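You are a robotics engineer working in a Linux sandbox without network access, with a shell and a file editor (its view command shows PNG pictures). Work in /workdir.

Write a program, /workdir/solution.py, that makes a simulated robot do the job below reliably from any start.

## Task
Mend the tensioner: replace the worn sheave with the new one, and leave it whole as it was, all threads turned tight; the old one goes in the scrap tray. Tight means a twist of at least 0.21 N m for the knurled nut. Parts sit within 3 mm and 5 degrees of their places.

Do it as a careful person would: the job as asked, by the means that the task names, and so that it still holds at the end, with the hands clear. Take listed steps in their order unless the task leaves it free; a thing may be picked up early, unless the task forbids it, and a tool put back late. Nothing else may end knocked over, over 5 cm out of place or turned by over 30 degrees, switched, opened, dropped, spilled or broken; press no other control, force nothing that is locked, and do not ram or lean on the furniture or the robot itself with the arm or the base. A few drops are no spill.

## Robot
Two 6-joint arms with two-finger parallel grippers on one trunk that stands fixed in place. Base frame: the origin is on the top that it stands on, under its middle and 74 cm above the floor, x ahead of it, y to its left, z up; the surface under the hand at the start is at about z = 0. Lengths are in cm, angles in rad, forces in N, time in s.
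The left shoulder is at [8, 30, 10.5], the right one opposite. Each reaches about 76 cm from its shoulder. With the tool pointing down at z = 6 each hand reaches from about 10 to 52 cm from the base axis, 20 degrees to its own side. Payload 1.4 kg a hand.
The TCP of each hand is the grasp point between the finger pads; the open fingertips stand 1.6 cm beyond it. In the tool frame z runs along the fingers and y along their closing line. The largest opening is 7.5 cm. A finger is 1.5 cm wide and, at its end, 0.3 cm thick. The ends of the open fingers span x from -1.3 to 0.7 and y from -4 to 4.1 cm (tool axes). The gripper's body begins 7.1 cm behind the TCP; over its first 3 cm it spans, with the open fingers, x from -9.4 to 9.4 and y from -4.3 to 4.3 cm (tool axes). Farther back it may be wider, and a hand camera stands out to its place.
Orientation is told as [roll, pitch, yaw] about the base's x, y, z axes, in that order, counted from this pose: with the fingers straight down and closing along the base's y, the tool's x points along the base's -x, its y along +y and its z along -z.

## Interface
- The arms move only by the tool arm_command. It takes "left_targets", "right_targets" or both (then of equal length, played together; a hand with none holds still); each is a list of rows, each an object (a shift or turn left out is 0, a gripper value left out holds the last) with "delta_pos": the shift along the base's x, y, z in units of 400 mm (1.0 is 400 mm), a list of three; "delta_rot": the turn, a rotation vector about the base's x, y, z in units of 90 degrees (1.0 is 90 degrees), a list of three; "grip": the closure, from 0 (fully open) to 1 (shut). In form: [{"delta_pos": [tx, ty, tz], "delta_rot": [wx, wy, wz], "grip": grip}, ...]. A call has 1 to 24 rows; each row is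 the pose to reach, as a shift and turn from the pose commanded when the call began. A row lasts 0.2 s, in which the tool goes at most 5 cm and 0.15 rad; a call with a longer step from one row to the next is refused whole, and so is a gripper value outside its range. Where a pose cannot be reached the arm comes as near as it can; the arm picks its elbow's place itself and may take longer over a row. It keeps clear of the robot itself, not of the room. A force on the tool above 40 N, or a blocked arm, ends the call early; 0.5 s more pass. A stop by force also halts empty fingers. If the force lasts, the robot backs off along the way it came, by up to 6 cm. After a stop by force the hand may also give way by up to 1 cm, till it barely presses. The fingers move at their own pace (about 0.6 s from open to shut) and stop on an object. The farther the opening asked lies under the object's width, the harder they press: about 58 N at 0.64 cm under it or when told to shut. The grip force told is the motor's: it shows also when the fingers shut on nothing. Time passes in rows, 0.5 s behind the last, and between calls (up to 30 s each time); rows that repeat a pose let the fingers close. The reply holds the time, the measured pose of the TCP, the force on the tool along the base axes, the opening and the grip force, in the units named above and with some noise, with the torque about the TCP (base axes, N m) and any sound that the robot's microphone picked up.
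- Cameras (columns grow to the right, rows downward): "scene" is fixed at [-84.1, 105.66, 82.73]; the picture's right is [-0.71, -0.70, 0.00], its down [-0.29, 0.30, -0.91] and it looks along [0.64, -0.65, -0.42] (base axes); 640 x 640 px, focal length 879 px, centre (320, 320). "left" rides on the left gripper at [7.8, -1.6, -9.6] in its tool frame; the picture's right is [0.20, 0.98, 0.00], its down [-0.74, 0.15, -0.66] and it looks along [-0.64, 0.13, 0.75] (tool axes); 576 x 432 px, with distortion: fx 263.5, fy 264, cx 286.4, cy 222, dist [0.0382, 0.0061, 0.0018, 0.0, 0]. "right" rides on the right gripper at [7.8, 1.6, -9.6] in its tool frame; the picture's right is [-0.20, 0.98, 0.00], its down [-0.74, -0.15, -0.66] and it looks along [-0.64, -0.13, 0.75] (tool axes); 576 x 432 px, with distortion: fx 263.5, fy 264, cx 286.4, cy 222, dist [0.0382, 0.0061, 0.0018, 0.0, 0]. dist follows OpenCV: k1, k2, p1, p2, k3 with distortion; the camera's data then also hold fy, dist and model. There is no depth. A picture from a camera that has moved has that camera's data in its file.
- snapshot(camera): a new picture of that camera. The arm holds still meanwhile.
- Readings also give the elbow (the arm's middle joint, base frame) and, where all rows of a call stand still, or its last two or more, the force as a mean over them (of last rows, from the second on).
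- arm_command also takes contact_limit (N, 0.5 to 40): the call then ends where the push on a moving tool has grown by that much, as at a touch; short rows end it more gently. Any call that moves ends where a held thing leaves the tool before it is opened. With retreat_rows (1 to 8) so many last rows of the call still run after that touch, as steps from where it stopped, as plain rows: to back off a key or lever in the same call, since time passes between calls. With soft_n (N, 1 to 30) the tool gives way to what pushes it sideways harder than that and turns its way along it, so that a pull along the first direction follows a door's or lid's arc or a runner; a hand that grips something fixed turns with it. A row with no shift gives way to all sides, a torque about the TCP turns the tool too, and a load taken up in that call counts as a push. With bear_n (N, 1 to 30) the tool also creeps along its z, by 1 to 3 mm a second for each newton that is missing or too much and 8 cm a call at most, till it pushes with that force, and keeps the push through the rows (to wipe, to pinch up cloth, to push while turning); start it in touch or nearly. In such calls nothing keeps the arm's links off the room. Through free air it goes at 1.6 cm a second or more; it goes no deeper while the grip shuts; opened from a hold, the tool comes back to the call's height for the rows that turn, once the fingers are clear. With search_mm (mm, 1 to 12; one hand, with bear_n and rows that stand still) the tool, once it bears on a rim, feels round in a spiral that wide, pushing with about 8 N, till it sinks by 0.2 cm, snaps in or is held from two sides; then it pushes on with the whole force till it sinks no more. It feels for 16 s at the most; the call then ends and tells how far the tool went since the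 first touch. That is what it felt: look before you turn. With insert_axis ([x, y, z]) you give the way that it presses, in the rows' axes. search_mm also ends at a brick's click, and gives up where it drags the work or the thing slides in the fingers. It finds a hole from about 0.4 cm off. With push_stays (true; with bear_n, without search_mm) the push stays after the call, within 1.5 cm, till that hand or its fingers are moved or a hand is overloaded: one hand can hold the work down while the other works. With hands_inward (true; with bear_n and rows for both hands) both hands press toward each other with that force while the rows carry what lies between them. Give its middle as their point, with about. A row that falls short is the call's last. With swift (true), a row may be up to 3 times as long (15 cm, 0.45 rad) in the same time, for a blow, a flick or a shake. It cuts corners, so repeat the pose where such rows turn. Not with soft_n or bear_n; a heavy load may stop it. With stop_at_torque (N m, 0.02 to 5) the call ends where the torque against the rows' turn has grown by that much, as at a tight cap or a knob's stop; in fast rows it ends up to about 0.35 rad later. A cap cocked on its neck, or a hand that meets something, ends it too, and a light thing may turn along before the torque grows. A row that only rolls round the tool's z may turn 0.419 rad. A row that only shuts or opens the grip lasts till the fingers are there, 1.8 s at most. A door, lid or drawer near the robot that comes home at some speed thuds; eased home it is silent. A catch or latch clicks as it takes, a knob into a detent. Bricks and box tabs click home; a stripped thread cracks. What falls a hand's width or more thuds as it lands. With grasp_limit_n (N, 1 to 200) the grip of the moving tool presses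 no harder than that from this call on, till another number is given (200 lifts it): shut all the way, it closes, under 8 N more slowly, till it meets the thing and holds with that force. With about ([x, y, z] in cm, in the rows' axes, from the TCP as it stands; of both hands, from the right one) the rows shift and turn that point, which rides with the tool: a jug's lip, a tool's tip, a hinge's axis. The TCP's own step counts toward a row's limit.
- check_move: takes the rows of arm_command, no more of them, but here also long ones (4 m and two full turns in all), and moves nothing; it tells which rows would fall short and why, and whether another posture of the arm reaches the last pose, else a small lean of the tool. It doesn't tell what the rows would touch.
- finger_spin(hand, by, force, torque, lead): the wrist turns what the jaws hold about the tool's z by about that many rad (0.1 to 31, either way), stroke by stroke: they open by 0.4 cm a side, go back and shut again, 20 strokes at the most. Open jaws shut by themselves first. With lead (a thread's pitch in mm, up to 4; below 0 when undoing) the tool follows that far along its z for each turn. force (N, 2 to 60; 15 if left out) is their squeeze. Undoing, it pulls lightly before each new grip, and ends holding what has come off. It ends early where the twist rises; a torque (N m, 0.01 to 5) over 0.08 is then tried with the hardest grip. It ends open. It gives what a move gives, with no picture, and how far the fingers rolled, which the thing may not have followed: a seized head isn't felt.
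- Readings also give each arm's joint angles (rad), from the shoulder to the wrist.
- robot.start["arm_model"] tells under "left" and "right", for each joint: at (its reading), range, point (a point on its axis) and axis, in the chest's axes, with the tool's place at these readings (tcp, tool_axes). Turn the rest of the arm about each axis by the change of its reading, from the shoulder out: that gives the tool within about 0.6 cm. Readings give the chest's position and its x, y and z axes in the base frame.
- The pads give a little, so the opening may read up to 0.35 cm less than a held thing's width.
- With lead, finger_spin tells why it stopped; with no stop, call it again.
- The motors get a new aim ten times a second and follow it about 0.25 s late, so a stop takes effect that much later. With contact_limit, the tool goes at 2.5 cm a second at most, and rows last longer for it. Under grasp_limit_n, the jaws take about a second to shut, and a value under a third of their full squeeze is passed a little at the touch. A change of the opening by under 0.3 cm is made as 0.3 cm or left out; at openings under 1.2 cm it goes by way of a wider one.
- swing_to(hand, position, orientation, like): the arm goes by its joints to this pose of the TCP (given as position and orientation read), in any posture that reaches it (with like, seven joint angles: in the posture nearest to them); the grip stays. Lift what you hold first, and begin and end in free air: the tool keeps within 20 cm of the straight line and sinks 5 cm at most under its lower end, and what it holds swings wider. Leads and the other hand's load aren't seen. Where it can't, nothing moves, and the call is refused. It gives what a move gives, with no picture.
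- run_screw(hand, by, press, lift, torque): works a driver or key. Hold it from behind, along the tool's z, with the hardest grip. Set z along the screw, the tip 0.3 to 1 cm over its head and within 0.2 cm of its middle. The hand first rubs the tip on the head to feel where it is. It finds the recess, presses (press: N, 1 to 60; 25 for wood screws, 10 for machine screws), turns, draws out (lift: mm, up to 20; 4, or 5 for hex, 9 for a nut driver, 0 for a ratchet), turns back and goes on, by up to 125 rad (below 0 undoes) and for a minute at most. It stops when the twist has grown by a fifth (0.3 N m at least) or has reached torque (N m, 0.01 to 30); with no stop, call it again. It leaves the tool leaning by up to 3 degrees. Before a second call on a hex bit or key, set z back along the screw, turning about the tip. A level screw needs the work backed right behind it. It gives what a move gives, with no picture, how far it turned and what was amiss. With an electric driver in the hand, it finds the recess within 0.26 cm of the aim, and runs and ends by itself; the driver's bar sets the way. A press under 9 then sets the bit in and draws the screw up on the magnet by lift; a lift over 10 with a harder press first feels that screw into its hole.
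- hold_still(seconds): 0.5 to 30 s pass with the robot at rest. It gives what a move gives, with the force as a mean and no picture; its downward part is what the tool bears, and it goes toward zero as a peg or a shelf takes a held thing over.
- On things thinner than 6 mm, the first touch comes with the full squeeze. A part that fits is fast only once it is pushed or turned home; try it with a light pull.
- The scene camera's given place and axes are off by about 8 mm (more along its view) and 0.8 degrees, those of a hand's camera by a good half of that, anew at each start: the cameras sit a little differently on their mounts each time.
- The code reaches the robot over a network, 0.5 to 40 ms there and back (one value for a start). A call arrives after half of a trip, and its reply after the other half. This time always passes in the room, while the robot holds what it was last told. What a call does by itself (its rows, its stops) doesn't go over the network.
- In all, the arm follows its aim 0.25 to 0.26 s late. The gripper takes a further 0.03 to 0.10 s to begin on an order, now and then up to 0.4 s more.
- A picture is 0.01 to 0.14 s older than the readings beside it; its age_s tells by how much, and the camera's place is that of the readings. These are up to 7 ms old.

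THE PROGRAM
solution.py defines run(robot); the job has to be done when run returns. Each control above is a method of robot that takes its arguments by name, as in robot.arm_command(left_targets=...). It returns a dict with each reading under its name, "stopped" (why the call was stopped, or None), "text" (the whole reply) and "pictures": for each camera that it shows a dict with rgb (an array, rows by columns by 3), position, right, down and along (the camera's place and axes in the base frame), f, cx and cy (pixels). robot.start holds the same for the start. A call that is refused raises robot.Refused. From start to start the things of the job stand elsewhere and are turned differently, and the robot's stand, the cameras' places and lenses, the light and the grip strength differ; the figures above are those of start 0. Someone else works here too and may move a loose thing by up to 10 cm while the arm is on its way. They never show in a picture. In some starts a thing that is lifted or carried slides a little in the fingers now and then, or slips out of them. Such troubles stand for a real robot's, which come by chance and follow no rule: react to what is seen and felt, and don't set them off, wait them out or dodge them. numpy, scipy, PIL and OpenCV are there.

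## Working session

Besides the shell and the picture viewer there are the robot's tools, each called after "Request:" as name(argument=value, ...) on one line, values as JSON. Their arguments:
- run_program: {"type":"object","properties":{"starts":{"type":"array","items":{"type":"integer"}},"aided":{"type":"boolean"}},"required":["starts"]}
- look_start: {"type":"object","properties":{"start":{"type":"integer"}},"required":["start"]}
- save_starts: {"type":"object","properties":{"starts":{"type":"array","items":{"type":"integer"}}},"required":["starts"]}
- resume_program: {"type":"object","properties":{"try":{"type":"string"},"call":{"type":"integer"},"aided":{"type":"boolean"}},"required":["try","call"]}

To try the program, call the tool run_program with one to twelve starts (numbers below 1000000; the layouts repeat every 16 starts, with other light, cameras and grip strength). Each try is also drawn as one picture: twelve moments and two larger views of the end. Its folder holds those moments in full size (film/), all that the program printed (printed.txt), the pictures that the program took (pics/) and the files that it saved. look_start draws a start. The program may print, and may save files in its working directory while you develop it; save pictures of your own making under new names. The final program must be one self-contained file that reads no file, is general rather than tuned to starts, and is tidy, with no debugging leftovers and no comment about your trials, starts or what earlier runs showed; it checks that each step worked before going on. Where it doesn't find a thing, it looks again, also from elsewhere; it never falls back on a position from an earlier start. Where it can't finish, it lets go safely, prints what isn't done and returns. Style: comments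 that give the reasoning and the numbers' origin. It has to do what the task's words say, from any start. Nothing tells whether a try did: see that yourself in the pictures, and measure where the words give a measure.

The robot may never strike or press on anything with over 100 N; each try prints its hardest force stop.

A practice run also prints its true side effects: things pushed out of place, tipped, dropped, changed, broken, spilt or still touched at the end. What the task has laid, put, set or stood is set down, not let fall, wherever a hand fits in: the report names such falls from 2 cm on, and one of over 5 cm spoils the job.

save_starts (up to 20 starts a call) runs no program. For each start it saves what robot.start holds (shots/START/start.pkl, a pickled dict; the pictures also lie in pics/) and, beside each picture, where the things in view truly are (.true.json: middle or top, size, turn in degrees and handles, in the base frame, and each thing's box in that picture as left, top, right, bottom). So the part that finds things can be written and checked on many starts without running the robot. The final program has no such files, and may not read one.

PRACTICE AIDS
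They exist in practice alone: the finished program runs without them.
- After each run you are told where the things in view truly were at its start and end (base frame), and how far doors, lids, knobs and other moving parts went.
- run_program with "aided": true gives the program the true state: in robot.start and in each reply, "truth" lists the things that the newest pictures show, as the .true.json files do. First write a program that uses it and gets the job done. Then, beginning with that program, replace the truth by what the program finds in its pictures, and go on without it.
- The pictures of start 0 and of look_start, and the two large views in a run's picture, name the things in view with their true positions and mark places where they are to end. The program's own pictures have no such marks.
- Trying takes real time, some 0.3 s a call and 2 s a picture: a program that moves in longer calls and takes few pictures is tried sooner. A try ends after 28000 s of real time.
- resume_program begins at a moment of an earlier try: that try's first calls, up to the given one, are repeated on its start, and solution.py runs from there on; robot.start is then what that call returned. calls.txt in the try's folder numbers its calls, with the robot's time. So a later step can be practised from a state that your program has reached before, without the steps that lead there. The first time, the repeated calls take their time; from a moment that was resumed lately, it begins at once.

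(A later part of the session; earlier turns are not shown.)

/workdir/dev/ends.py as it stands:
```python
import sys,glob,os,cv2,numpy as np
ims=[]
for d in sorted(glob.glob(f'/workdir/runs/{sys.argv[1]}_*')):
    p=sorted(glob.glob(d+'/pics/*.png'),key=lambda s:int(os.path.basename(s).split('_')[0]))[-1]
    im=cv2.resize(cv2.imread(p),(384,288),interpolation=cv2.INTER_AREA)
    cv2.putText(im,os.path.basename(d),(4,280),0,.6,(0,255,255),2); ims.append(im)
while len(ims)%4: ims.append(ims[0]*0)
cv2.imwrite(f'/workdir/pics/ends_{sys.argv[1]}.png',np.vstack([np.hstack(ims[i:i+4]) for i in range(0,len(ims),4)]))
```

View /workdir/pics/ends_060.png

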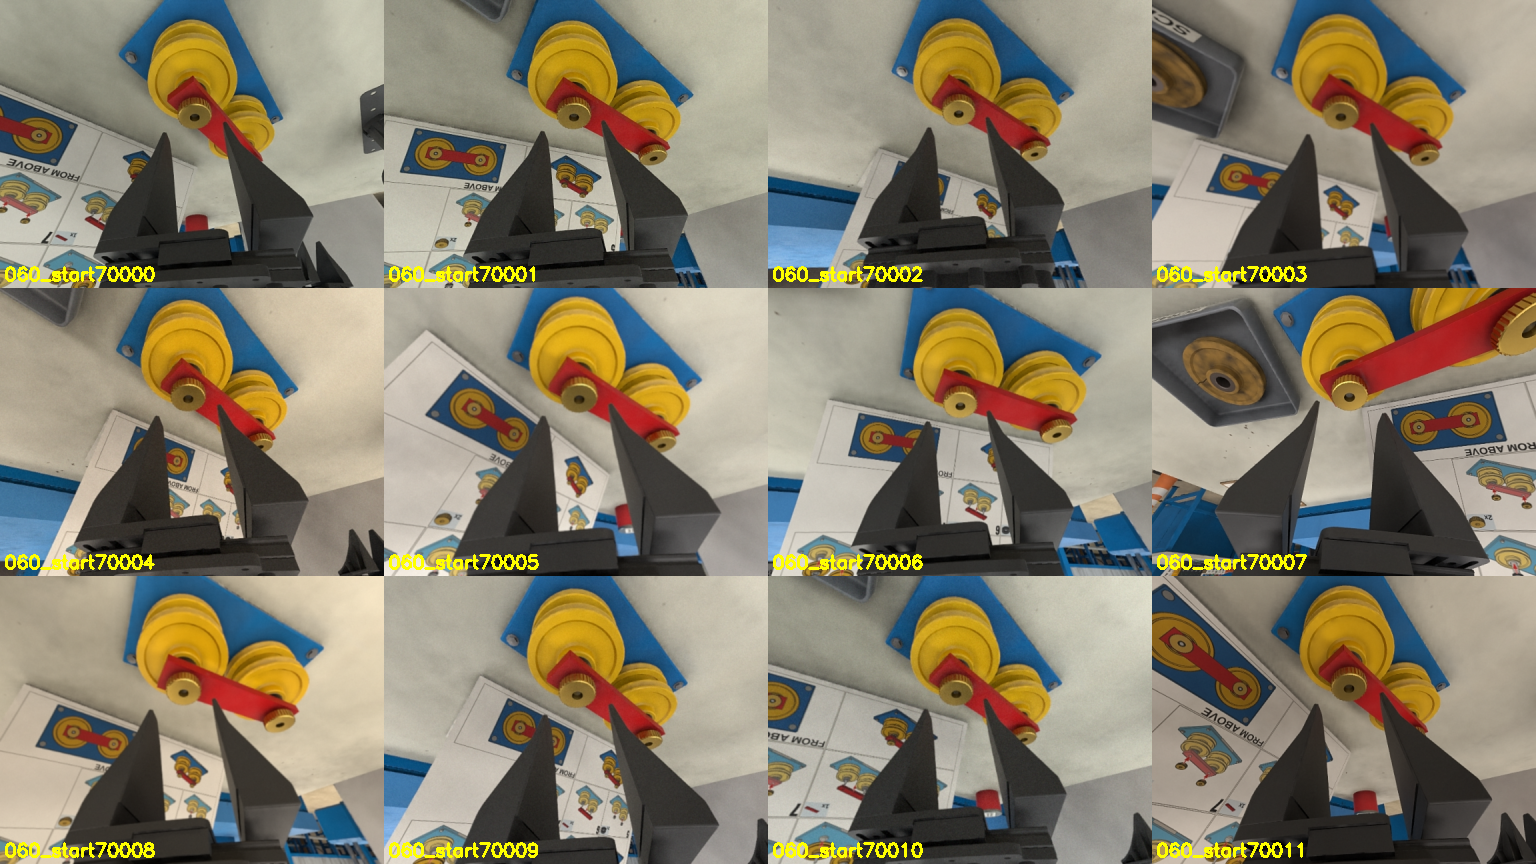

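View /workdir/runs/060_start70009/film.png

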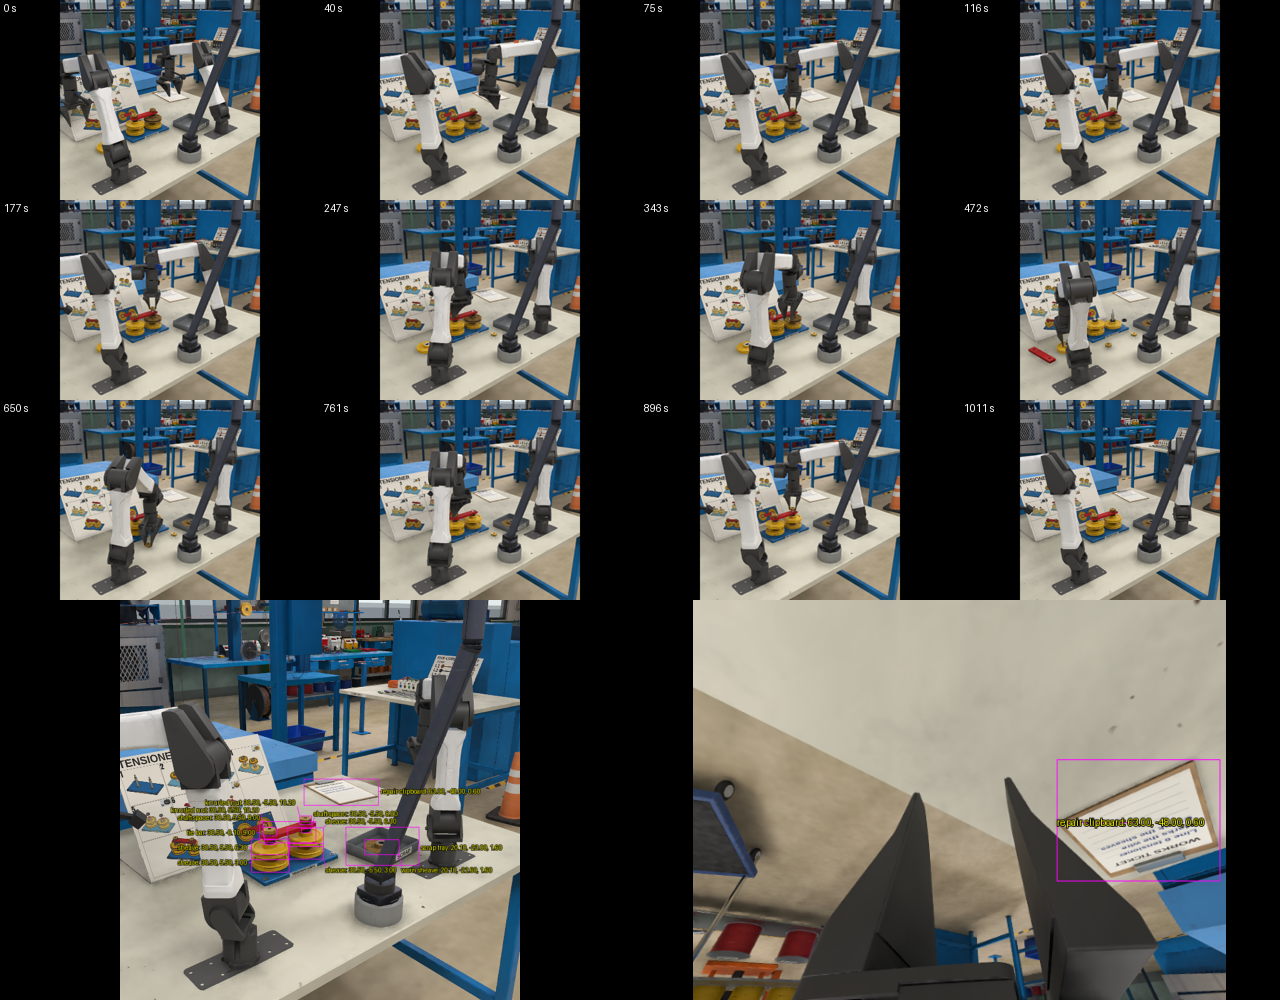

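Request:
run_program(starts=[70012,70013,70014,70015,70016,70017,70018,70019,70020,70022,70024,70028])

```text
start 70012: the program ran to its end; ended at 1090 s after 760 calls; force stops 0; side effects: none; picture: runs/061_start70012/film.png
truly, at the start (base frame, cm): sheave middle [30.5, -4.5, 3.0], turned -90.0 degrees; sheave middle [30.5, -15.5, 3.0], turned -90.0 degrees; sheave middle [30.5, -4.5, 6.3], turned -90.0 degrees; shaft spacer middle [30.5, -4.5, 8.0], turned -90.0 degrees; sheave middle [30.3, 13.3, 1.2], turned -125.0 degrees; shaft spacer middle [30.5, -15.5, 8.0], turned -90.0 degrees; tie bar middle [30.5, -10.0, 9.0], turned -90.0 degrees; knurled nut middle [30.5, -4.5, 10.2], turned -90.0 degrees; knurled nut middle [30.5, -15.5, 10.2], turned -90.0 degrees; worn sheave middle [30.5, -15.5, 6.3], turned -90.0 degrees; scrap top [27.9, -33.2, 0.4], turned -114.0 degrees; scrap tray middle [27.9, -33.2, 1.6], turned -114.0 degrees; sheave grease tin middle [68.0, 35.0, 3.8], turned -131.0 degrees; tensioner leaflet middle [52.9, -1.1, 13.3], turned -83.0 degrees; repair clipboard middle [63.0, -58.0, 0.6], turned -99.0 degrees
truly, at the end (base frame, cm): sheave middle [30.5, -4.5, 3.0], turned -90.0 degrees; sheave middle [30.5, -15.5, 3.0], turned -90.0 degrees; sheave middle [30.5, -4.5, 6.3], turned -90.0 degrees; shaft spacer middle [30.5, -4.5, 8.0], turned -90.0 degrees; sheave middle [30.5, -15.5, 6.3], turned -96.0 degrees; shaft spacer middle [30.5, -15.5, 8.0], turned -85.0 degrees; tie bar middle [30.5, -10.1, 9.0], turned -90.0 degrees; knurled nut middle [30.5, -4.5, 10.2], turned 176.0 degrees; knurled nut middle [30.5, -15.5, 10.2], turned 157.0 degrees; worn sheave middle [27.6, -33.2, 1.6], turned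 -125.0 degrees; scrap top [27.9, -33.2, 0.4], turned -114.0 degrees; scrap tray middle [27.9, -33.2, 1.6], turned -114.0 degrees; repair clipboard middle [63.0, -58.0, 0.6], turned -99.0 degrees
Trying again: the new sheave is not where it was.

start 70013: the program ran to its end; ended at 946 s after 668 calls; force stops 0; side effects: none; picture: runs/061_start70013/film.png
truly, at the start (base frame, cm): sheave middle [30.5, 15.5, 3.0], turned -90.0 degrees; sheave middle [30.5, 4.5, 3.0], turned -90.0 degrees; sheave middle [30.5, 15.5, 6.3], turned -90.0 degrees; shaft spacer middle [30.5, 15.5, 8.0], turned -90.0 degrees; sheave middle [25.9, 34.1, 1.2], turned 127.0 degrees; shaft spacer middle [30.5, 4.5, 8.0], turned -90.0 degrees; tie bar middle [30.5, 10.0, 9.0], turned -90.0 degrees; knurled nut middle [30.5, 15.5, 10.2], turned -90.0 degrees; knurled nut middle [30.5, 4.5, 10.2], turned -90.0 degrees; worn sheave middle [30.5, 4.5, 6.3], turned -90.0 degrees; scrap top [36.6, -11.0, 0.4], turned -76.0 degrees; scrap tray middle [36.6, -11.0, 1.6], turned -76.0 degrees; repair clipboard middle [63.0, -38.0, 0.6], turned -99.0 degrees; tensioner leaflet middle [59.8, 8.1, 13.3], turned -85.0 degrees; sheave grease tin middle [68.0, 55.0, 3.8], turned -131.0 degrees
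truly, at the end (base frame, cm): sheave middle [30.5, 15.5, 3.0], turned -90.0 degrees; sheave middle [30.5, 4.5, 3.0], turned -90.0 degrees; sheave middle [30.5, 15.5, 6.3], turned -90.0 degrees; shaft spacer middle [30.5, 15.5, 8.0], turned -90.0 degrees; sheave middle [30.5, 4.5, 6.3], turned 71.0 degrees; shaft spacer middle [30.5, 4.5, 8.0], turned -90.0 degrees; tie bar middle [30.5, 10.0, 9.0], turned -90.0 degrees; knurled nut middle [30.5, 15.5, 10.2], turned -29.0 degrees; knurled nut middle [30.5, 4.5, 10.2], turned 177.0 degrees; worn sheave middle [36.6, -11.0, 1.6], turned -114.0 degrees; scrap top [36.6, -11.0, 0.4], turned -76.0 degrees; repair clipboard middle [63.0, -38.0, 0.6], turned -99.0 degrees; scrap tray middle [36.6, -11.0, 1.6], turned -76.0 degrees; sheave grease tin middle [68.0, 55.0, 3.8], turned -131.0 degrees

start 70014: the program ran to its end; ended at 968 s after 700 calls; force stops 0; side effects: none; picture: runs/061_start70014/film.png
truly, at the start (base frame, cm): sheave middle [30.5, 15.5, 3.0], turned -90.0 degrees; sheave middle [30.5, 4.5, 3.0], turned -90.0 degrees; sheave middle [30.5, 15.5, 6.3], turned -90.0 degrees; shaft spacer middle [30.5, 15.5, 8.0], turned -90.0 degrees; sheave middle [21.3, 35.4, 1.2], turned -24.0 degrees; shaft spacer middle [30.5, 4.5, 8.0], turned -90.0 degrees; tie bar middle [30.5, 10.0, 9.0], turned -90.0 degrees; knurled nut middle [30.5, 15.5, 10.2], turned -90.0 degrees; knurled nut middle [30.5, 4.5, 10.2], turned -90.0 degrees; worn sheave middle [30.5, 4.5, 6.3], turned -90.0 degrees; scrap tray middle [30.4, -18.9, 1.6], turned -84.0 degrees; tensioner leaflet middle [56.0, 20.1, 13.3], turned -83.0 degrees; repair clipboard middle [63.0, -38.0, 0.6], turned -99.0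 degrees; sheave grease tin middle [68.0, 55.0, 3.8], turned -131.0 degrees
truly, at the end (base frame, cm): sheave middle [30.5, 15.5, 3.0], turned -90.0 degrees; sheave middle [30.5, 4.5, 3.0], turned -90.0 degrees; sheave middle [30.5, 15.5, 6.3], turned -90.0 degrees; shaft spacer middle [30.5, 15.5, 8.0], turned -90.0 degrees; sheave middle [30.5, 4.5, 6.3], turned -151.0 degrees; shaft spacer middle [30.5, 4.5, 8.0], turned -90.0 degrees; tie bar middle [30.4, 10.0, 9.0], turned -90.0 degrees; knurled nut middle [30.5, 15.5, 10.2], turned -64.0 degrees; knurled nut middle [30.5, 4.5, 10.2], turned 176.0 degrees; worn sheave middle [30.6, -18.7, 1.6], turned -121.0 degrees; scrap top [30.4, -18.9, 0.4], turned -84.0 degrees; scrap tray middle [30.4, -18.9, 1.6], turned -84.0 degrees; tensioner leaflet middle [56.0, 20.1, 13.3], turned -83.0 degrees; repair clipboard middle [63.0, -38.0, 0.6], turned -99.0 degrees
Trying again: the left nut is not where it was.

start 70015: the program ran to its end; ended at 930 s after 638 calls; force stops 0; side effects: none; picture: runs/061_start70015/film.png
truly, at the start (base frame, cm): sheave middle [30.5, 15.5, 3.0], turned -90.0 degrees; sheave middle [30.5, 4.5, 3.0], turned -90.0 degrees; sheave middle [30.5, 15.5, 6.3], turned -90.0 degrees; sheave middle [34.7, 33.9, 1.2], turned -110.0 degrees; shaft spacer middle [30.5, 4.5, 8.0], turned -90.0 degrees; tie bar middle [30.5, 10.0, 9.0], turned -90.0 degrees; knurled nut middle [30.5, 15.5, 10.2], turned -90.0 degrees; knurled nut middle [30.5, 4.5, 10.2], turned -90.0 degrees; worn sheave middle [30.5, 4.5, 6.3], turned -90.0 degrees; scrap top [17.4, -11.1, 0.4], turned -79.0 degrees; repair clipboard middle [63.0, -38.0, 0.6], turned -99.0 degrees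; scrap tray middle [17.4, -11.1, 1.6], turned -79.0 degrees; tensioner leaflet middle [60.7, 5.0, 13.3], turned -94.0 degrees; sheave grease tin middle [68.0, 55.0, 3.8], turned -131.0 degrees
truly, at the end (base frame, cm): sheave middle [30.5, 15.5, 3.0], turned -90.0 degrees; sheave middle [30.5, 4.5, 3.0], turned -90.0 degrees; sheave middle [30.5, 15.5, 6.3], turned -90.0 degrees; shaft spacer middle [30.5, 15.5, 8.0], turned -90.0 degrees; sheave middle [30.5, 4.5, 6.3], turned -165.0 degrees; shaft spacer middle [30.5, 4.5, 8.0], turned -90.0 degrees; tie bar middle [30.5, 9.9, 9.0], turned -90.0 degrees; knurled nut middle [30.5, 15.5, 10.2], turned -29.0 degrees; knurled nut middle [30.5, 4.5, 10.2], turned 177.0 degrees; worn sheave middle [17.6, -11.4, 1.6], turned -120.0 degrees; scrap top [17.4, -11.1, 0.4], turned -79.0 degrees; repair clipboard middle [63.0, -38.0, 0.6], turned -99.0 degrees; scrap tray middle [17.4, -11.1, 1.6], turned -79.0 degrees; sheave grease tin middle [68.0, 55.0, 3.8], turned -131.0 degrees

start 70016: the program ran to its end; ended at 925 s after 653 calls; force stops 0; side effects: none; picture: runs/061_start70016/film.png
truly, at the start (base frame, cm): sheave middle [25.5, 10.5, 3.0], turned -90.0 degrees; sheave middle [25.5, -0.5, 3.0], turned -90.0 degrees; sheave middle [25.5, 10.5, 6.3], turned -90.0 degrees; shaft spacer middle [25.5, 10.5, 8.0], turned -90.0 degrees; sheave middle [23.2, 32.9, 1.2], turned 83.0 degrees; shaft spacer middle [25.5, -0.5, 8.0], turned -90.0 degrees; tie bar middle [25.5, 5.0, 9.0], turned -90.0 degrees; knurled nut middle [25.5, 10.5, 10.2], turned -90.0 degrees; knurled nut middle [25.5, -0.5, 10.2], turned -90.0 degrees; worn sheave middle [25.5, -0.5, 6.3], turned -90.0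 degrees; scrap tray middle [21.2, -21.8, 1.6], turned -73.0 degrees; repair clipboard middle [58.0, -43.0, 0.6], turned -99.0 degrees; tensioner leaflet middle [53.3, 1.0, 13.3], turned -78.0 degrees
truly, at the end (base frame, cm): sheave middle [25.5, 10.5, 3.0], turned -90.0 degrees; sheave middle [25.5, -0.5, 3.0], turned -90.0 degrees; sheave middle [25.5, 10.5, 6.3], turned -90.0 degrees; shaft spacer middle [25.5, 10.5, 8.0], turned -90.0 degrees; sheave middle [25.5, -0.5, 6.3], turned -44.0 degrees; shaft spacer middle [25.5, -0.5, 8.0], turned -89.0 degrees; tie bar middle [25.4, 5.0, 9.0], turned -90.0 degrees; knurled nut middle [25.5, 10.5, 10.2], turned 177.0 degrees; knurled nut middle [25.5, -0.5, 10.2], turned -172.0 degrees; worn sheave middle [21.0, -21.8, 1.6], turned -59.0 degrees; scrap top [21.2, -21.8, 0.4], turned -73.0 degrees; scrap tray middle [21.2, -21.8, 1.6], turned -73.0 degrees; repair clipboard middle [58.0, -43.0, 0.6], turned -99.0 degrees
Trying again: the scrap tray is not where it was.

start 70017: the program ran to its end; ended at 952 s after 664 calls; force stops 0; side effects: none; picture: runs/061_start70017/film.png
truly, at the start (base frame, cm): sheave middle [30.5, 0.5, 3.0], turned -90.0 degrees; sheave middle [30.5, -10.5, 3.0], turned -90.0 degrees; sheave middle [30.5, 0.5, 6.3], turned -90.0 degrees; shaft spacer middle [30.5, 0.5, 8.0], turned -90.0 degrees; sheave middle [31.9, 20.1, 1.2], turned 78.0 degrees; shaft spacer middle [30.5, -10.5, 8.0], turned -90.0 degrees; tie bar middle [30.5, -5.0, 9.0], turned -90.0 degrees; knurled nut middle [30.5, 0.5, 10.2], turned -90.0 degrees; knurled nut middle [30.5, -10.5, 10.2], turned -90.0 degrees; worn sheave middle [30.5, -10.5, 6.3], turned -90.0 degrees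; scrap top [23.9, -25.7, 0.4], turned -91.0 degrees; scrap tray middle [23.9, -25.7, 1.6], turned -91.0 degrees; tensioner leaflet middle [56.4, -6.4, 13.3], turned -74.0 degrees; sheave grease tin middle [68.0, 40.0, 3.8], turned -131.0 degrees; repair clipboard middle [63.0, -53.0, 0.6], turned -99.0 degrees
truly, at the end (base frame, cm): sheave middle [30.5, 0.5, 3.0], turned -90.0 degrees; sheave middle [30.5, -10.5, 3.0], turned -90.0 degrees; sheave middle [30.5, 0.5, 6.3], turned -90.0 degrees; shaft spacer middle [30.5, 0.5, 8.0], turned -90.0 degrees; sheave middle [30.5, -10.5, 6.3], turned 41.0 degrees; shaft spacer middle [30.5, -10.5, 8.0], turned -89.0 degrees; tie bar middle [30.5, -5.0, 9.0], turned -91.0 degrees; knurled nut middle [30.5, 0.5, 10.2], turned 175.0 degrees; knurled nut middle [30.5, -10.5, 10.2], turned 153.0 degrees; worn sheave middle [23.9, -25.6, 1.6], turned -56.0 degrees; scrap top [23.9, -25.7, 0.4], turned -91.0 degrees; scrap tray middle [23.9, -25.7, 1.6], turned -91.0 degrees; repair clipboard middle [63.0, -53.0, 0.6], turned -99.0 degrees
Trying again: the right nut is not where it was.

start 70018: the program ran to its end; ended at 910 s after 637 calls; force stops 0; side effects: none; picture: runs/061_start70018/film.png
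truly, at the start (base frame, cm): sheave middle [30.5, 0.5, 3.0], turned -90.0 degrees; sheave middle [30.5, -10.5, 3.0], turned -90.0 degrees; sheave middle [30.5, 0.5, 6.3], turned -90.0 degrees; sheave middle [9.3, 12.9, 1.2], turned -123.0 degrees; tie bar middle [30.5, -5.0, 9.0], turned -90.0 degrees; knurled nut middle [30.5, 0.5, 10.2], turned -90.0 degrees; knurled nut middle [30.5, -10.5, 10.2], turned -90.0 degrees; worn sheave middle [30.5, -10.5, 6.3], turned -90.0 degrees; scrap top [22.5, -33.6, 0.4], turned -107.0 degrees; scrap tray middle [22.5, -33.6, 1.6], turned -107.0 degrees; sheave grease tin middle [68.0, 40.0, 3.8], turned -131.0 degrees; tensioner leaflet middle [63.3, 7.9, 13.3], turned -90.0 degrees; repair clipboard middle [63.0, -53.0, 0.6], turned -99.0 degrees
truly, at the end (base frame, cm): sheave middle [30.5, 0.5, 3.0], turned -90.0 degrees; sheave middle [30.5, -10.5, 3.0], turned -90.0 degrees; sheave middle [30.5, 0.5, 6.3], turned -90.0 degrees; shaft spacer middle [30.5, 0.5, 8.0], turned -90.0 degrees; sheave middle [30.5, -10.5, 6.3], turned 159.0 degrees; shaft spacer middle [30.5, -10.5, 8.0], turned -88.0 degrees; tie bar middle [30.5, -5.0, 9.0], turned -91.0 degrees; knurled nut middle [30.5, 0.5, 10.2], turned 171.0 degrees; knurled nut middle [30.5, -10.5, 10.2], turned 170.0 degrees; worn sheave middle [22.5, -33.5, 1.6], turned -82.0 degrees; scrap top [22.5, -33.6, 0.4], turned -107.0 degrees; scrap tray middle [22.5, -33.6, 1.6], turned -107.0 degrees; repair clipboard middle [63.0, -53.0, 0.6], turned -99.0 degrees; sheave grease tin middle [68.0, 40.0, 3.8], turned -131.0 degrees
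Trying again: the right upper spacer is not where it was.

start 70019: the program ran to its end; ended at 982 s after 666 calls; force stops 0; side effects: none; picture: runs/061_start70019/film.png
truly, at the start (base frame, cm): sheave middle [25.5, -4.5, 3.0], turned -90.0 degrees; sheave middle [25.5, -15.5, 3.0], turned -90.0 degrees; sheave middle [25.5, -4.5, 6.3], turned -90.0 degrees; sheave middle [14.2, 18.3, 1.2], turned -4.0 degrees; tie bar middle [25.5, -10.0, 9.0], turned -90.0 degrees; knurled nut middle [25.5, -4.5, 10.2], turned -90.0 degrees; knurled nut middle [25.5, -15.5, 10.2], turned -90.0 degrees; worn sheave middle [25.5, -15.5, 6.3], turned -90.0 degrees; scrap top [37.9, -32.0, 0.4], turned -93.0 degrees; scrap tray middle [37.9, -32.0, 1.6], turned -93.0 degrees; sheave grease tin middle [63.0, 35.0, 3.8], turned -131.0 degrees; tensioner leaflet middle [59.6, -7.3, 13.3], turned -90.0 degrees; repair clipboard middle [58.0, -58.0, 0.6], turned -99.0 degrees
truly, at the end (base frame, cm): sheave middle [25.5, -4.5, 3.0], turned -90.0 degrees; sheave middle [25.5, -15.5, 3.0], turned -90.0 degrees; shaft spacer middle [25.5, -15.5, 4.7], turned -90.0 degrees; sheave middle [25.5, -4.5, 6.3], turned -90.0 degrees; shaft spacer middle [25.5, -4.5, 8.0], turned -90.0 degrees; sheave middle [25.5, -15.5, 6.3], turned -46.0 degrees; tie bar middle [25.5, -10.0, 9.0], turned -90.0 degrees; knurled nut middle [25.5, -4.5, 10.2], turned -175.0 degrees; knurled nut middle [25.5, -15.5, 10.2], turned 167.0 degrees; worn sheave middle [38.5, -31.9, 1.6], turned -129.0 degrees; scrap top [37.9, -32.0, 0.4], turned -93.0 degrees; scrap tray middle [37.9, -32.0, 1.6], turned -93.0 degrees; repair clipboard middle [58.0, -58.0, 0.6], turned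 -99.0 degrees; sheave grease tin middle [63.0, 35.0, 3.8], turned -131.0 degrees
Trying again: the scrap tray is not where it was.

start 70020: the program ran to its end; ended at 968 s after 675 calls; force stops 0; side effects: none; picture: runs/061_start70020/film.png
truly, at the start (base frame, cm): sheave middle [25.5, 0.5, 3.0], turned -90.0 degrees; sheave middle [25.5, -10.5, 3.0], turned -90.0 degrees; sheave middle [25.5, 0.5, 6.3], turned -90.0 degrees; sheave middle [9.0, 14.1, 1.2], turned -131.0 degrees; tie bar middle [25.5, -5.0, 9.0], turned -90.0 degrees; knurled nut middle [25.5, 0.5, 10.2], turned -90.0 degrees; knurled nut middle [25.5, -10.5, 10.2], turned -90.0 degrees; worn sheave middle [25.5, -10.5, 6.3], turned -90.0 degrees; scrap top [25.1, -28.5, 0.4], turned -88.0 degrees; scrap tray middle [25.1, -28.5, 1.6], turned -88.0 degrees; tensioner leaflet middle [49.1, 8.7, 13.3], turned -86.0 degrees; repair clipboard middle [58.0, -53.0, 0.6], turned -99.0 degrees; sheave grease tin middle [63.0, 40.0, 3.8], turned -131.0 degrees
truly, at the end (base frame, cm): sheave middle [25.5, 0.5, 3.0], turned -90.0 degrees; sheave middle [25.5, -10.5, 3.0], turned -90.0 degrees; sheave middle [25.5, 0.5, 6.3], turned -90.0 degrees; sheave middle [25.5, -10.5, 6.3], turned 158.0 degrees; tie bar middle [25.4, -5.1, 9.0], turned -90.0 degrees; knurled nut middle [25.5, 0.5, 10.2], turned 137.0 degrees; knurled nut middle [25.5, -10.5, 10.2], turned 176.0 degrees; worn sheave middle [24.8, -28.5, 1.6], turned -71.0 degrees; scrap top [25.1, -28.5, 0.4], turned -88.0 degrees; scrap tray middle [25.1, -28.5, 1.6], turned -88.0 degrees; repair clipboard middle [58.0, -53.0, 0.6], turned -99.0 degrees; sheave grease tin middle [63.0, 40.0, 3.8],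 turned -131.0 degrees; tensioner leaflet middle [49.1, 8.7, 13.3], turned -86.0 degrees

start 70022: the program ran to its end; ended at 914 s after 671 calls; force stops 0; side effects: none; picture: runs/061_start70022/film.png
truly, at the start (base frame, cm): sheave middle [30.5, -4.5, 3.0], turned -90.0 degrees; sheave middle [30.5, -15.5, 3.0], turned -90.0 degrees; sheave middle [30.5, -4.5, 6.3], turned -90.0 degrees; sheave middle [17.6, 12.3, 1.2], turned 13.0 degrees; tie bar middle [30.5, -10.0, 9.0], turned -90.0 degrees; knurled nut middle [30.5, -4.5, 10.2], turned -90.0 degrees; knurled nut middle [30.5, -15.5, 10.2], turned -90.0 degrees; worn sheave middle [30.5, -15.5, 6.3], turned -90.0 degrees; scrap top [23.8, -36.6, 0.4], turned -70.0 degrees; scrap tray middle [23.8, -36.6, 1.6], turned -70.0 degrees; tensioner leaflet middle [52.8, -9.0, 13.3], turned -86.0 degrees; sheave grease tin middle [68.0, 35.0, 3.8], turned -131.0 degrees; repair clipboard middle [63.0, -58.0, 0.6], turned -99.0 degrees
truly, at the end (base frame, cm): sheave middle [30.5, -4.5, 3.0], turned -90.0 degrees; sheave middle [30.5, -15.5, 3.0], turned -90.0 degrees; sheave middle [30.5, -4.5, 6.3], turned -90.0 degrees; sheave middle [30.5, -15.5, 6.3], turned -34.0 degrees; tie bar middle [30.4, -10.0, 9.0], turned -90.0 degrees; knurled nut middle [30.5, -4.5, 10.2], turned 179.0 degrees; knurled nut middle [30.5, -15.5, 10.2], turned 158.0 degrees; worn sheave middle [23.7, -36.8, 1.6], turned -80.0 degrees; scrap top [23.8, -36.6, 0.4], turned -70.0 degrees; scrap tray middle [23.8, -36.6, 1.6], turned -70.0 degrees; repair clipboard middle [63.0, -58.0, 0.6], turned -99.0 degrees

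start 70024: the program ran to its end; ended at 986 s after 674 calls; force stops 0; side effects: none; picture: runs/061_start70024/film.png
truly, at the start (base frame, cm): sheave middle [30.5, -4.5, 3.0], turned -90.0 degrees; sheave middle [30.5, -15.5, 3.0], turned -90.0 degrees; sheave middle [30.5, -4.5, 6.3], turned -90.0 degrees; sheave middle [13.3, 10.5, 1.2], turned -22.0 degrees; tie bar middle [30.5, -10.0, 9.0], turned -90.0 degrees; knurled nut middle [30.5, -4.5, 10.2], turned -90.0 degrees; knurled nut middle [30.5, -15.5, 10.2], turned -90.0 degrees; worn sheave middle [30.5, -15.5, 6.3], turned -90.0 degrees; scrap top [22.8, -36.3, 0.4], turned -81.0 degrees; scrap tray middle [22.8, -36.3, 1.6], turned -81.0 degrees; tensioner leaflet middle [60.0, -14.9, 13.3], turned -102.0 degrees; sheave grease tin middle [68.0, 35.0, 3.8], turned -131.0 degrees; repair clipboard middle [63.0, -58.0, 0.6], turned -99.0 degrees
truly, at the end (base frame, cm): sheave middle [30.5, -15.5, 3.0], turned -90.0 degrees; sheave middle [30.5, -4.5, 6.3], turned -90.0 degrees; sheave middle [30.5, -15.5, 6.3], turned -83.0 degrees; tie bar middle [30.5, -10.1, 9.0], turned -90.0 degrees; knurled nut middle [30.5, -4.5, 10.2], turned -179.0 degrees; knurled nut middle [30.5, -15.5, 10.2], turned 161.0 degrees; worn sheave middle [22.9, -36.5, 1.6], turned -80.0 degrees; scrap top [22.8, -36.3, 0.4], turned -81.0 degrees; scrap tray middle [22.8, -36.3, 1.6], turned -81.0 degrees; repair clipboard middle [63.0, -58.0, 0.6], turned -99.0 degrees
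Trying again: the right upper spacer is not where it was.

start 70028: the program ran to its end; ended at 989 s after 693 calls; force stops 0; side effects: none; picture: runs/061_start70028/film.png
truly, at the start (base frame, cm): sheave middle [30.5, -4.5, 3.0], turned -90.0 degrees; sheave middle [30.5, -15.5, 3.0], turned -90.0 degrees; sheave middle [30.5, -4.5, 6.3], turned -90.0 degrees; shaft spacer middle [30.5, -4.5, 8.0], turned -90.0 degrees; sheave middle [30.3, 13.3, 1.2], turned -125.0 degrees; shaft spacer middle [30.5, -15.5, 8.0], turned -90.0 degrees; tie bar middle [30.5, -10.0, 9.0], turned -90.0 degrees; knurled nut middle [30.5, -4.5, 10.2], turned -90.0 degrees; knurled nut middle [30.5, -15.5, 10.2], turned -90.0 degrees; worn sheave middle [30.5, -15.5, 6.3], turned -90.0 degrees; scrap top [27.9, -33.2, 0.4], turned -114.0 degrees; scrap tray middle [27.9, -33.2, 1.6], turned -114.0 degrees; sheave grease tin middle [68.0, 35.0, 3.8], turned -131.0 degrees; tensioner leaflet middle [52.9, -1.1, 13.3], turned -83.0 degrees; repair clipboard middle [63.0, -58.0, 0.6], turned -99.0 degrees
truly, at the end (base frame, cm): sheave middle [30.5, -4.5, 3.0], turned -90.0 degrees; sheave middle [30.5, -15.5, 3.0], turned -90.0 degrees; sheave middle [30.5, -4.5, 6.3], turned -90.0 degrees; shaft spacer middle [30.5, -4.5, 8.0], turned -90.0 degrees; sheave middle [30.5, -15.5, 6.3], turned -143.0 degrees; shaft spacer middle [30.5, -15.5, 8.0], turned -84.0 degrees; tie bar middle [30.6, -10.0, 9.0], turned -90.0 degrees; knurled nut middle [30.5, -4.5, 10.2], turned 176.0 degrees; knurled nut middle [30.5, -15.5, 10.2], turned 160.0 degrees; worn sheave middle [28.0, -33.2, 1.6], turned -130.0 degrees; scrap top [27.9, -33.2, 0.4], turned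 -114.0 degrees; scrap tray middle [27.9, -33.2, 1.6], turned -114.0 degrees; repair clipboard middle [63.0, -58.0, 0.6], turned -99.0 degrees
```

```bash
cd /workdir && python dev/ends.py 061; cat dev/tightcheck.py; cat dev/mkx.sh; head -5 runs/061_start70013/calls.txt; wc -l runs/061_start70013/calls.txt; tail -60 runs/061_start70013/calls.txt | cut -c1-220; cat runs/061_start70013/printed.txt | tail -20 | cut -c1-300
```

```text
def exp(robot):
    job = Job(robot)
    try:
        job.mend()
    except Mishap as mishap:
        print(f'Given up: {mishap}. Not done: {"; ".join(job.todo)}.')
        job.withdraw(); _p('END given up'); return
    _p('END job done')
    for nut in job.bench.nuts[::-1]:
        arm, grip, stance = job.way(nut, nut.pose, nut.seat)
        nut.pose = stance
        job.approach(arm, nut, grip, NUT.opening)
        job.settle(arm, lambda: nut.pose @ grip, 0.15, nut)
        job.stroke(arm, nut, grip, 30 * DEG, .2)
        free = []
        for spin in (27, 24, 21, 18):
            arm.send([arm.as_read(job.round_nut(arm, nut, grip, spin * DEG, .2))] * 2); free.append(arm.torque)
        job.shut(arm, nut)
        out = []
        for spin in np.arange(16, -12, -2):
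            arm.send([arm.as_read(job.round_nut(arm, nut, grip, spin * DEG, .2))] * 2)
            tr = robot.snapshot(camera=arm.name)['truth']
            ys = [t['yaw'] for t in tr if 'nut' in t['name'] and norm(np.array(t['centre'][:2]) - nut.seat[:2, 3]) < 4]
            out.append(f'{arm.torque - np.mean(free[1:]):.2f}@{ys[0] if ys else None}')
            if arm.torque > 0.7: break
        _p('CHECK', nut.name, 'free', np.round(free, 2), ' '.join(out))
        arm.grip(NUT.opening)
        job.rise(arm)
    job.withdraw()
#!/bin/sh
# usage: mkx.sh experiment.py  (defines exp(robot))
cd /workdir
cat src/a_geometry.py dev/dbg.py src/b_vision.py src/c_shapes.py src/d_arm.py src/e_bench.py src/f_job.py $1 > solution.py
cat >> solution.py <<EOT

def run(robot):
    try: exp(Spy(robot))
    except Exception: print(traceback.format_exc())
EOT
python -c "compile(open('solution.py').read(),'s','exec')"
1 1.3 s arm_command
2 4.2 s arm_command
3 5.4 s arm_command
4 9.1 s arm_command
5 9.1 s snapshot
668 runs/061_start70013/calls.txt
609 839.6 s arm_command
610 842.8 s arm_command
611 842.8 s snapshot
612 844.1 s arm_command
613 847.2 s arm_command
614 848.2 s arm_command
615 851.3 s arm_command
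616 851.3 s snapshot
617 852.6 s arm_command
618 855.7 s arm_command
619 857.2 s arm_command
620 860.4 s arm_command
621 860.4 s snapshot
622 861.6 s arm_command
623 864.8 s arm_command
624 866.3 s arm_command
625 869.4 s arm_command
626 869.4 s snapshot
627 870.7 s arm_command
628 873.9 s arm_command
629 874.8 s arm_command
630 877.9 s arm_command
631 878.0 s snapshot
632 879.2 s arm_command
633 882.4 s arm_command
634 883.3 s arm_command
635 889.9 s arm_command
636 890.6 s arm_command
637 890.6 s snapshot
638 891.9 s arm_command
639 895.1 s arm_command
640 896.0 s arm_command
641 903.0 s arm_command
642 903.7 s arm_command
643 903.8 s snapshot
644 905.0 s arm_command
645 908.3 s arm_command
646 909.7 s arm_command
647 917.5 s arm_command
648 918.2 s arm_command
649 918.3 s snapshot
650 919.5 s arm_command
651 922.7 s arm_command
652 924.1 s arm_command
653 928.8 s arm_command
654 928.8 s snapshot
655 930.0 s arm_command
656 931.2 s arm_command
657 932.1 s arm_command
658 933.1 s arm_command
659 934.0 s arm_command
660 935.0 s arm_command
661 935.9 s arm_command
662 936.9 s arm_command
663 937.8 s arm_command
664 938.8 s arm_command
665 939.7 s arm_command
666 941.2 s arm_command
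667 941.3 s snapshot
668 946.5 s arm_command
```

View /workdir/pics/ends_061.png

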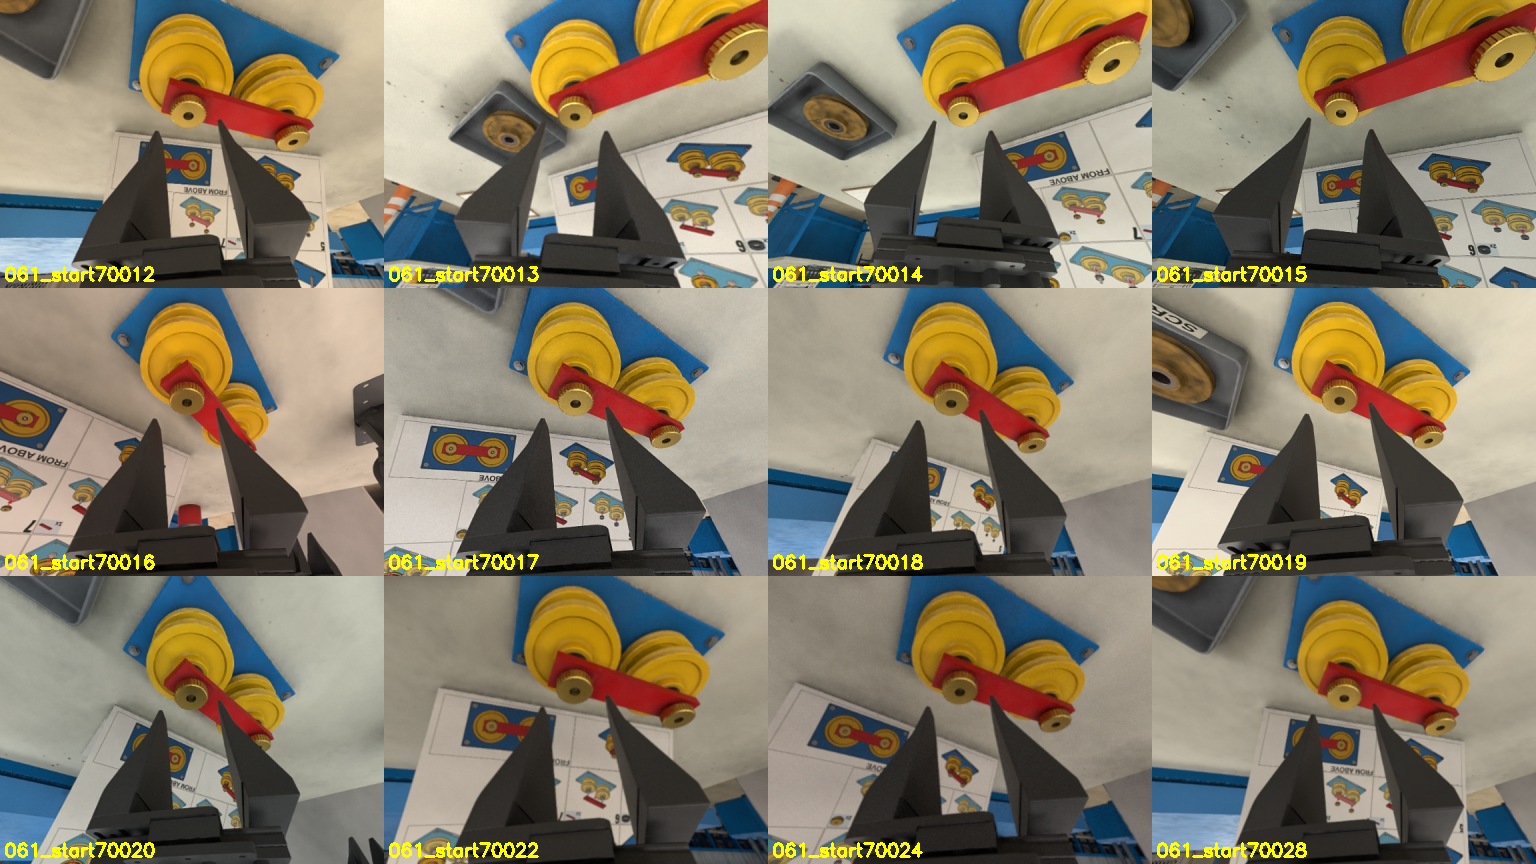

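```bash
cd /workdir && cp solution.py dev/solution_v12.py && sh dev/mkx.sh dev/tightcheck.py && echo built
```

```text
built
```

Request:
run_program(starts=[70013,70014,70015,70020], aided=true)

```text
start 70013: the program ran to its end; ended at 991 s after 730 calls; force stops 0; side effects: none; picture: runs/062_start70013/film.png
truly, at the start (base frame, cm): sheave middle [30.5, 15.5, 3.0], turned -90.0 degrees; sheave middle [30.5, 4.5, 3.0], turned -90.0 degrees; sheave middle [30.5, 15.5, 6.3], turned -90.0 degrees; shaft spacer middle [30.5, 15.5, 8.0], turned -90.0 degrees; sheave middle [25.9, 34.1, 1.2], turned 127.0 degrees; shaft spacer middle [30.5, 4.5, 8.0], turned -90.0 degrees; tie bar middle [30.5, 10.0, 9.0], turned -90.0 degrees; knurled nut middle [30.5, 15.5, 10.2], turned -90.0 degrees; knurled nut middle [30.5, 4.5, 10.2], turned -90.0 degrees; worn sheave middle [30.5, 4.5, 6.3], turned -90.0 degrees; scrap top [36.6, -11.0, 0.4], turned -76.0 degrees; scrap tray middle [36.6, -11.0, 1.6], turned -76.0 degrees; repair clipboard middle [63.0, -38.0, 0.6], turned -99.0 degrees; tensioner leaflet middle [59.8, 8.1, 13.3], turned -85.0 degrees; sheave grease tin middle [68.0, 55.0, 3.8], turned -131.0 degrees
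truly, at the end (base frame, cm): sheave middle [30.5, 15.5, 3.0], turned -90.0 degrees; sheave middle [30.5, 4.5, 3.0], turned -90.0 degrees; sheave middle [30.5, 15.5, 6.3], turned -90.0 degrees; shaft spacer middle [30.5, 15.5, 8.0], turned -90.0 degrees; sheave middle [30.5, 4.5, 6.3], turned 70.0 degrees; shaft spacer middle [30.5, 4.5, 8.0], turned -91.0 degrees; tie bar middle [30.6, 9.9, 9.0], turned -90.0 degrees; knurled nut middle [30.5, 15.5, 10.2], turned -36.0 degrees; knurled nut middle [30.5, 4.5, 10.2], turned 172.0 degrees; worn sheave middle [36.7, -11.0, 1.6], turned -113.0 degrees; scrap top [36.6, -11.0, 0.4], turned -76.0 degrees; repair clipboard middle [63.0, -38.0, 0.6], turned -99.0 degrees; scrap tray middle [36.6, -11.0, 1.6], turned -76.0 degrees; sheave grease tin middle [68.0, 55.0, 3.8], turned -131.0 degrees

start 70014: the program ran to its end; ended at 977 s after 714 calls; force stops 0; side effects: none; picture: runs/062_start70014/film.png
truly, at the start (base frame, cm): sheave middle [30.5, 15.5, 3.0], turned -90.0 degrees; sheave middle [30.5, 4.5, 3.0], turned -90.0 degrees; sheave middle [30.5, 15.5, 6.3], turned -90.0 degrees; shaft spacer middle [30.5, 15.5, 8.0], turned -90.0 degrees; sheave middle [21.3, 35.4, 1.2], turned -24.0 degrees; shaft spacer middle [30.5, 4.5, 8.0], turned -90.0 degrees; tie bar middle [30.5, 10.0, 9.0], turned -90.0 degrees; knurled nut middle [30.5, 15.5, 10.2], turned -90.0 degrees; knurled nut middle [30.5, 4.5, 10.2], turned -90.0 degrees; worn sheave middle [30.5, 4.5, 6.3], turned -90.0 degrees; scrap tray middle [30.4, -18.9, 1.6], turned -84.0 degrees; tensioner leaflet middle [56.0, 20.1, 13.3], turned -83.0 degrees; repair clipboard middle [63.0, -38.0, 0.6], turned -99.0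 degrees; sheave grease tin middle [68.0, 55.0, 3.8], turned -131.0 degrees
truly, at the end (base frame, cm): sheave middle [30.5, 15.5, 3.0], turned -90.0 degrees; sheave middle [30.5, 4.5, 3.0], turned -90.0 degrees; sheave middle [30.5, 15.5, 6.3], turned -90.0 degrees; shaft spacer middle [30.5, 15.5, 8.0], turned -90.0 degrees; sheave middle [30.5, 4.5, 6.3], turned -151.0 degrees; shaft spacer middle [30.5, 4.5, 8.0], turned -90.0 degrees; tie bar middle [30.5, 10.1, 9.0], turned -90.0 degrees; knurled nut middle [30.5, 15.5, 10.2], turned -35.0 degrees; knurled nut middle [30.5, 4.5, 10.2], turned 167.0 degrees; worn sheave middle [30.3, -18.9, 1.6], turned -121.0 degrees; scrap top [30.4, -18.9, 0.4], turned -84.0 degrees; scrap tray middle [30.4, -18.9, 1.6], turned -84.0 degrees; tensioner leaflet middle [56.0, 20.1, 13.3], turned -83.0 degrees; repair clipboard middle [63.0, -38.0, 0.6], turned -99.0 degrees

start 70015: the program ran to its end; ended at 1207 s after 799 calls; force stops 0; side effects: none; picture: runs/062_start70015/film.png
truly, at the start (base frame, cm): sheave middle [30.5, 15.5, 3.0], turned -90.0 degrees; sheave middle [30.5, 4.5, 3.0], turned -90.0 degrees; sheave middle [30.5, 15.5, 6.3], turned -90.0 degrees; sheave middle [34.7, 33.9, 1.2], turned -110.0 degrees; shaft spacer middle [30.5, 4.5, 8.0], turned -90.0 degrees; tie bar middle [30.5, 10.0, 9.0], turned -90.0 degrees; knurled nut middle [30.5, 15.5, 10.2], turned -90.0 degrees; knurled nut middle [30.5, 4.5, 10.2], turned -90.0 degrees; worn sheave middle [30.5, 4.5, 6.3], turned -90.0 degrees; scrap top [17.4, -11.1, 0.4], turned -79.0 degrees; repair clipboard middle [63.0, -38.0, 0.6], turned -99.0 degrees; scrap tray middle [17.4, -11.1, 1.6], turned -79.0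 degrees; tensioner leaflet middle [60.7, 5.0, 13.3], turned -94.0 degrees; sheave grease tin middle [68.0, 55.0, 3.8], turned -131.0 degrees
truly, at the end (base frame, cm): sheave middle [30.5, 15.5, 3.0], turned -90.0 degrees; sheave middle [30.5, 4.5, 3.0], turned -90.0 degrees; sheave middle [30.5, 15.5, 6.3], turned -90.0 degrees; shaft spacer middle [30.5, 15.5, 8.0], turned -90.0 degrees; sheave middle [30.5, 4.5, 6.3], turned -165.0 degrees; shaft spacer middle [30.5, 4.5, 8.0], turned -90.0 degrees; tie bar middle [30.5, 10.0, 9.0], turned -90.0 degrees; knurled nut middle [30.5, 15.5, 10.2], turned -37.0 degrees; knurled nut middle [30.5, 4.5, 10.2], turned -143.0 degrees; worn sheave middle [17.4, -11.4, 1.6], turned -120.0 degrees; scrap top [17.4, -11.1, 0.4], turned -79.0 degrees; repair clipboard middle [63.0, -38.0, 0.6], turned -99.0 degrees; scrap tray middle [17.4, -11.1, 1.6], turned -79.0 degrees; sheave grease tin middle [68.0, 55.0, 3.8], turned -131.0 degrees
Trying again: the left arm stopped: stopped in row 15 (left hand): the held thing left the tool; the commanded pose is now the measured one.

start 70020: the program ran to its end; ended at 1025 s after 743 calls; force stops 0; side effects: none; picture: runs/062_start70020/film.png
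truly, at the start (base frame, cm): sheave middle [25.5, 0.5, 3.0], turned -90.0 degrees; sheave middle [25.5, -10.5, 3.0], turned -90.0 degrees; sheave middle [25.5, 0.5, 6.3], turned -90.0 degrees; sheave middle [9.0, 14.1, 1.2], turned -131.0 degrees; tie bar middle [25.5, -5.0, 9.0], turned -90.0 degrees; knurled nut middle [25.5, 0.5, 10.2], turned -90.0 degrees; knurled nut middle [25.5, -10.5, 10.2], turned -90.0 degrees; worn sheave middle [25.5, -10.5, 6.3], turned -90.0 degrees; scrap top [25.1, -28.5, 0.4], turned -88.0 degrees; scrap tray middle [25.1, -28.5, 1.6], turned -88.0 degrees; tensioner leaflet middle [49.1, 8.7, 13.3], turned -86.0 degrees; repair clipboard middle [58.0, -53.0, 0.6], turned -99.0 degrees; sheave grease tin middle [63.0, 40.0, 3.8], turned -131.0 degrees
truly, at the end (base frame, cm): sheave middle [25.5, 0.5, 3.0], turned -90.0 degrees; sheave middle [25.5, -10.5, 3.0], turned -90.0 degrees; sheave middle [25.5, 0.5, 6.3], turned -90.0 degrees; shaft spacer middle [25.5, 0.5, 8.0], turned -90.0 degrees; sheave middle [25.5, -10.5, 6.3], turned 157.0 degrees; shaft spacer middle [25.5, -10.5, 8.0], turned -91.0 degrees; tie bar middle [25.5, -5.0, 9.0], turned -90.0 degrees; knurled nut middle [25.5, 0.5, 10.2], turned 134.0 degrees; knurled nut middle [25.5, -10.5, 10.2], turned 173.0 degrees; worn sheave middle [25.1, -28.4, 1.6], turned -71.0 degrees; scrap top [25.1, -28.5, 0.4], turned -88.0 degrees; scrap tray middle [25.1, -28.5, 1.6], turned -88.0 degrees; repair clipboard middle [58.0, -53.0, 0.6], turned -99.0 degrees; sheave grease tin middle [63.0, 40.0, 3.8], turned -131.0 degrees; tensioner leaflet middle [49.1, 8.7, 13.3], turned -86.0 degrees
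```

```bash
cd /workdir && cp dev/solution_v12.py solution.py; for d in runs/062_start*; do echo $d; grep -rh -a -E "CHECK|END" $d --include=*.txt --include=*.log | cut -c1-330; done
```

```text
runs/062_start70013
END job done
CHECK left nut free [0.   0.07 0.06 0.05] 0.20@-26.0 0.38@-27.0 0.41@-28.0 0.46@-30.0 0.57@-31.0 0.64@-33.0 0.64@-35.0 0.66@-36.0
CHECK right nut free [ 0.1   0.03  0.02 -0.05] 0.24@178.0 0.45@178.0 0.52@176.0 0.60@175.0 0.69@173.0 0.72@172.0
runs/062_start70014
END job done
CHECK left nut free [0.01 0.07 0.03 0.04] 0.23@-32.0 0.43@-32.0 0.50@-34.0 0.74@-35.0
CHECK right nut free [0.04 0.   0.02 0.05] 0.29@175.0 0.47@175.0 0.50@173.0 0.55@172.0 0.64@170.0 0.68@169.0 0.74@167.0
runs/062_start70015
END job done
CHECK left nut free [-0.04  0.1   0.01  0.04] 0.08@-30.0 0.37@-30.0 0.49@-32.0 0.58@-34.0 0.64@-35.0 0.68@-37.0
CHECK right nut free [0.   0.12 0.   0.04] 0.22@-139.0 0.43@-140.0 0.46@-140.0 0.58@-142.0 0.66@-143.0
runs/062_start70020
END job done
CHECK left nut free [-0.01  0.08  0.06  0.02] 0.21@137.0 0.41@137.0 0.61@135.0 0.45@135.0 0.45@134.0 0.38@134.0 0.32@134.0 0.34@134.0 0.20@134.0 0.14@134.0 0.04@134.0 -0.01@134.0 -0.11@134.0 -0.00@134.0
CHECK right nut free [0.   0.04 0.05 0.05] 0.21@177.0 0.48@177.0 0.51@175.0 0.76@173.0
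```

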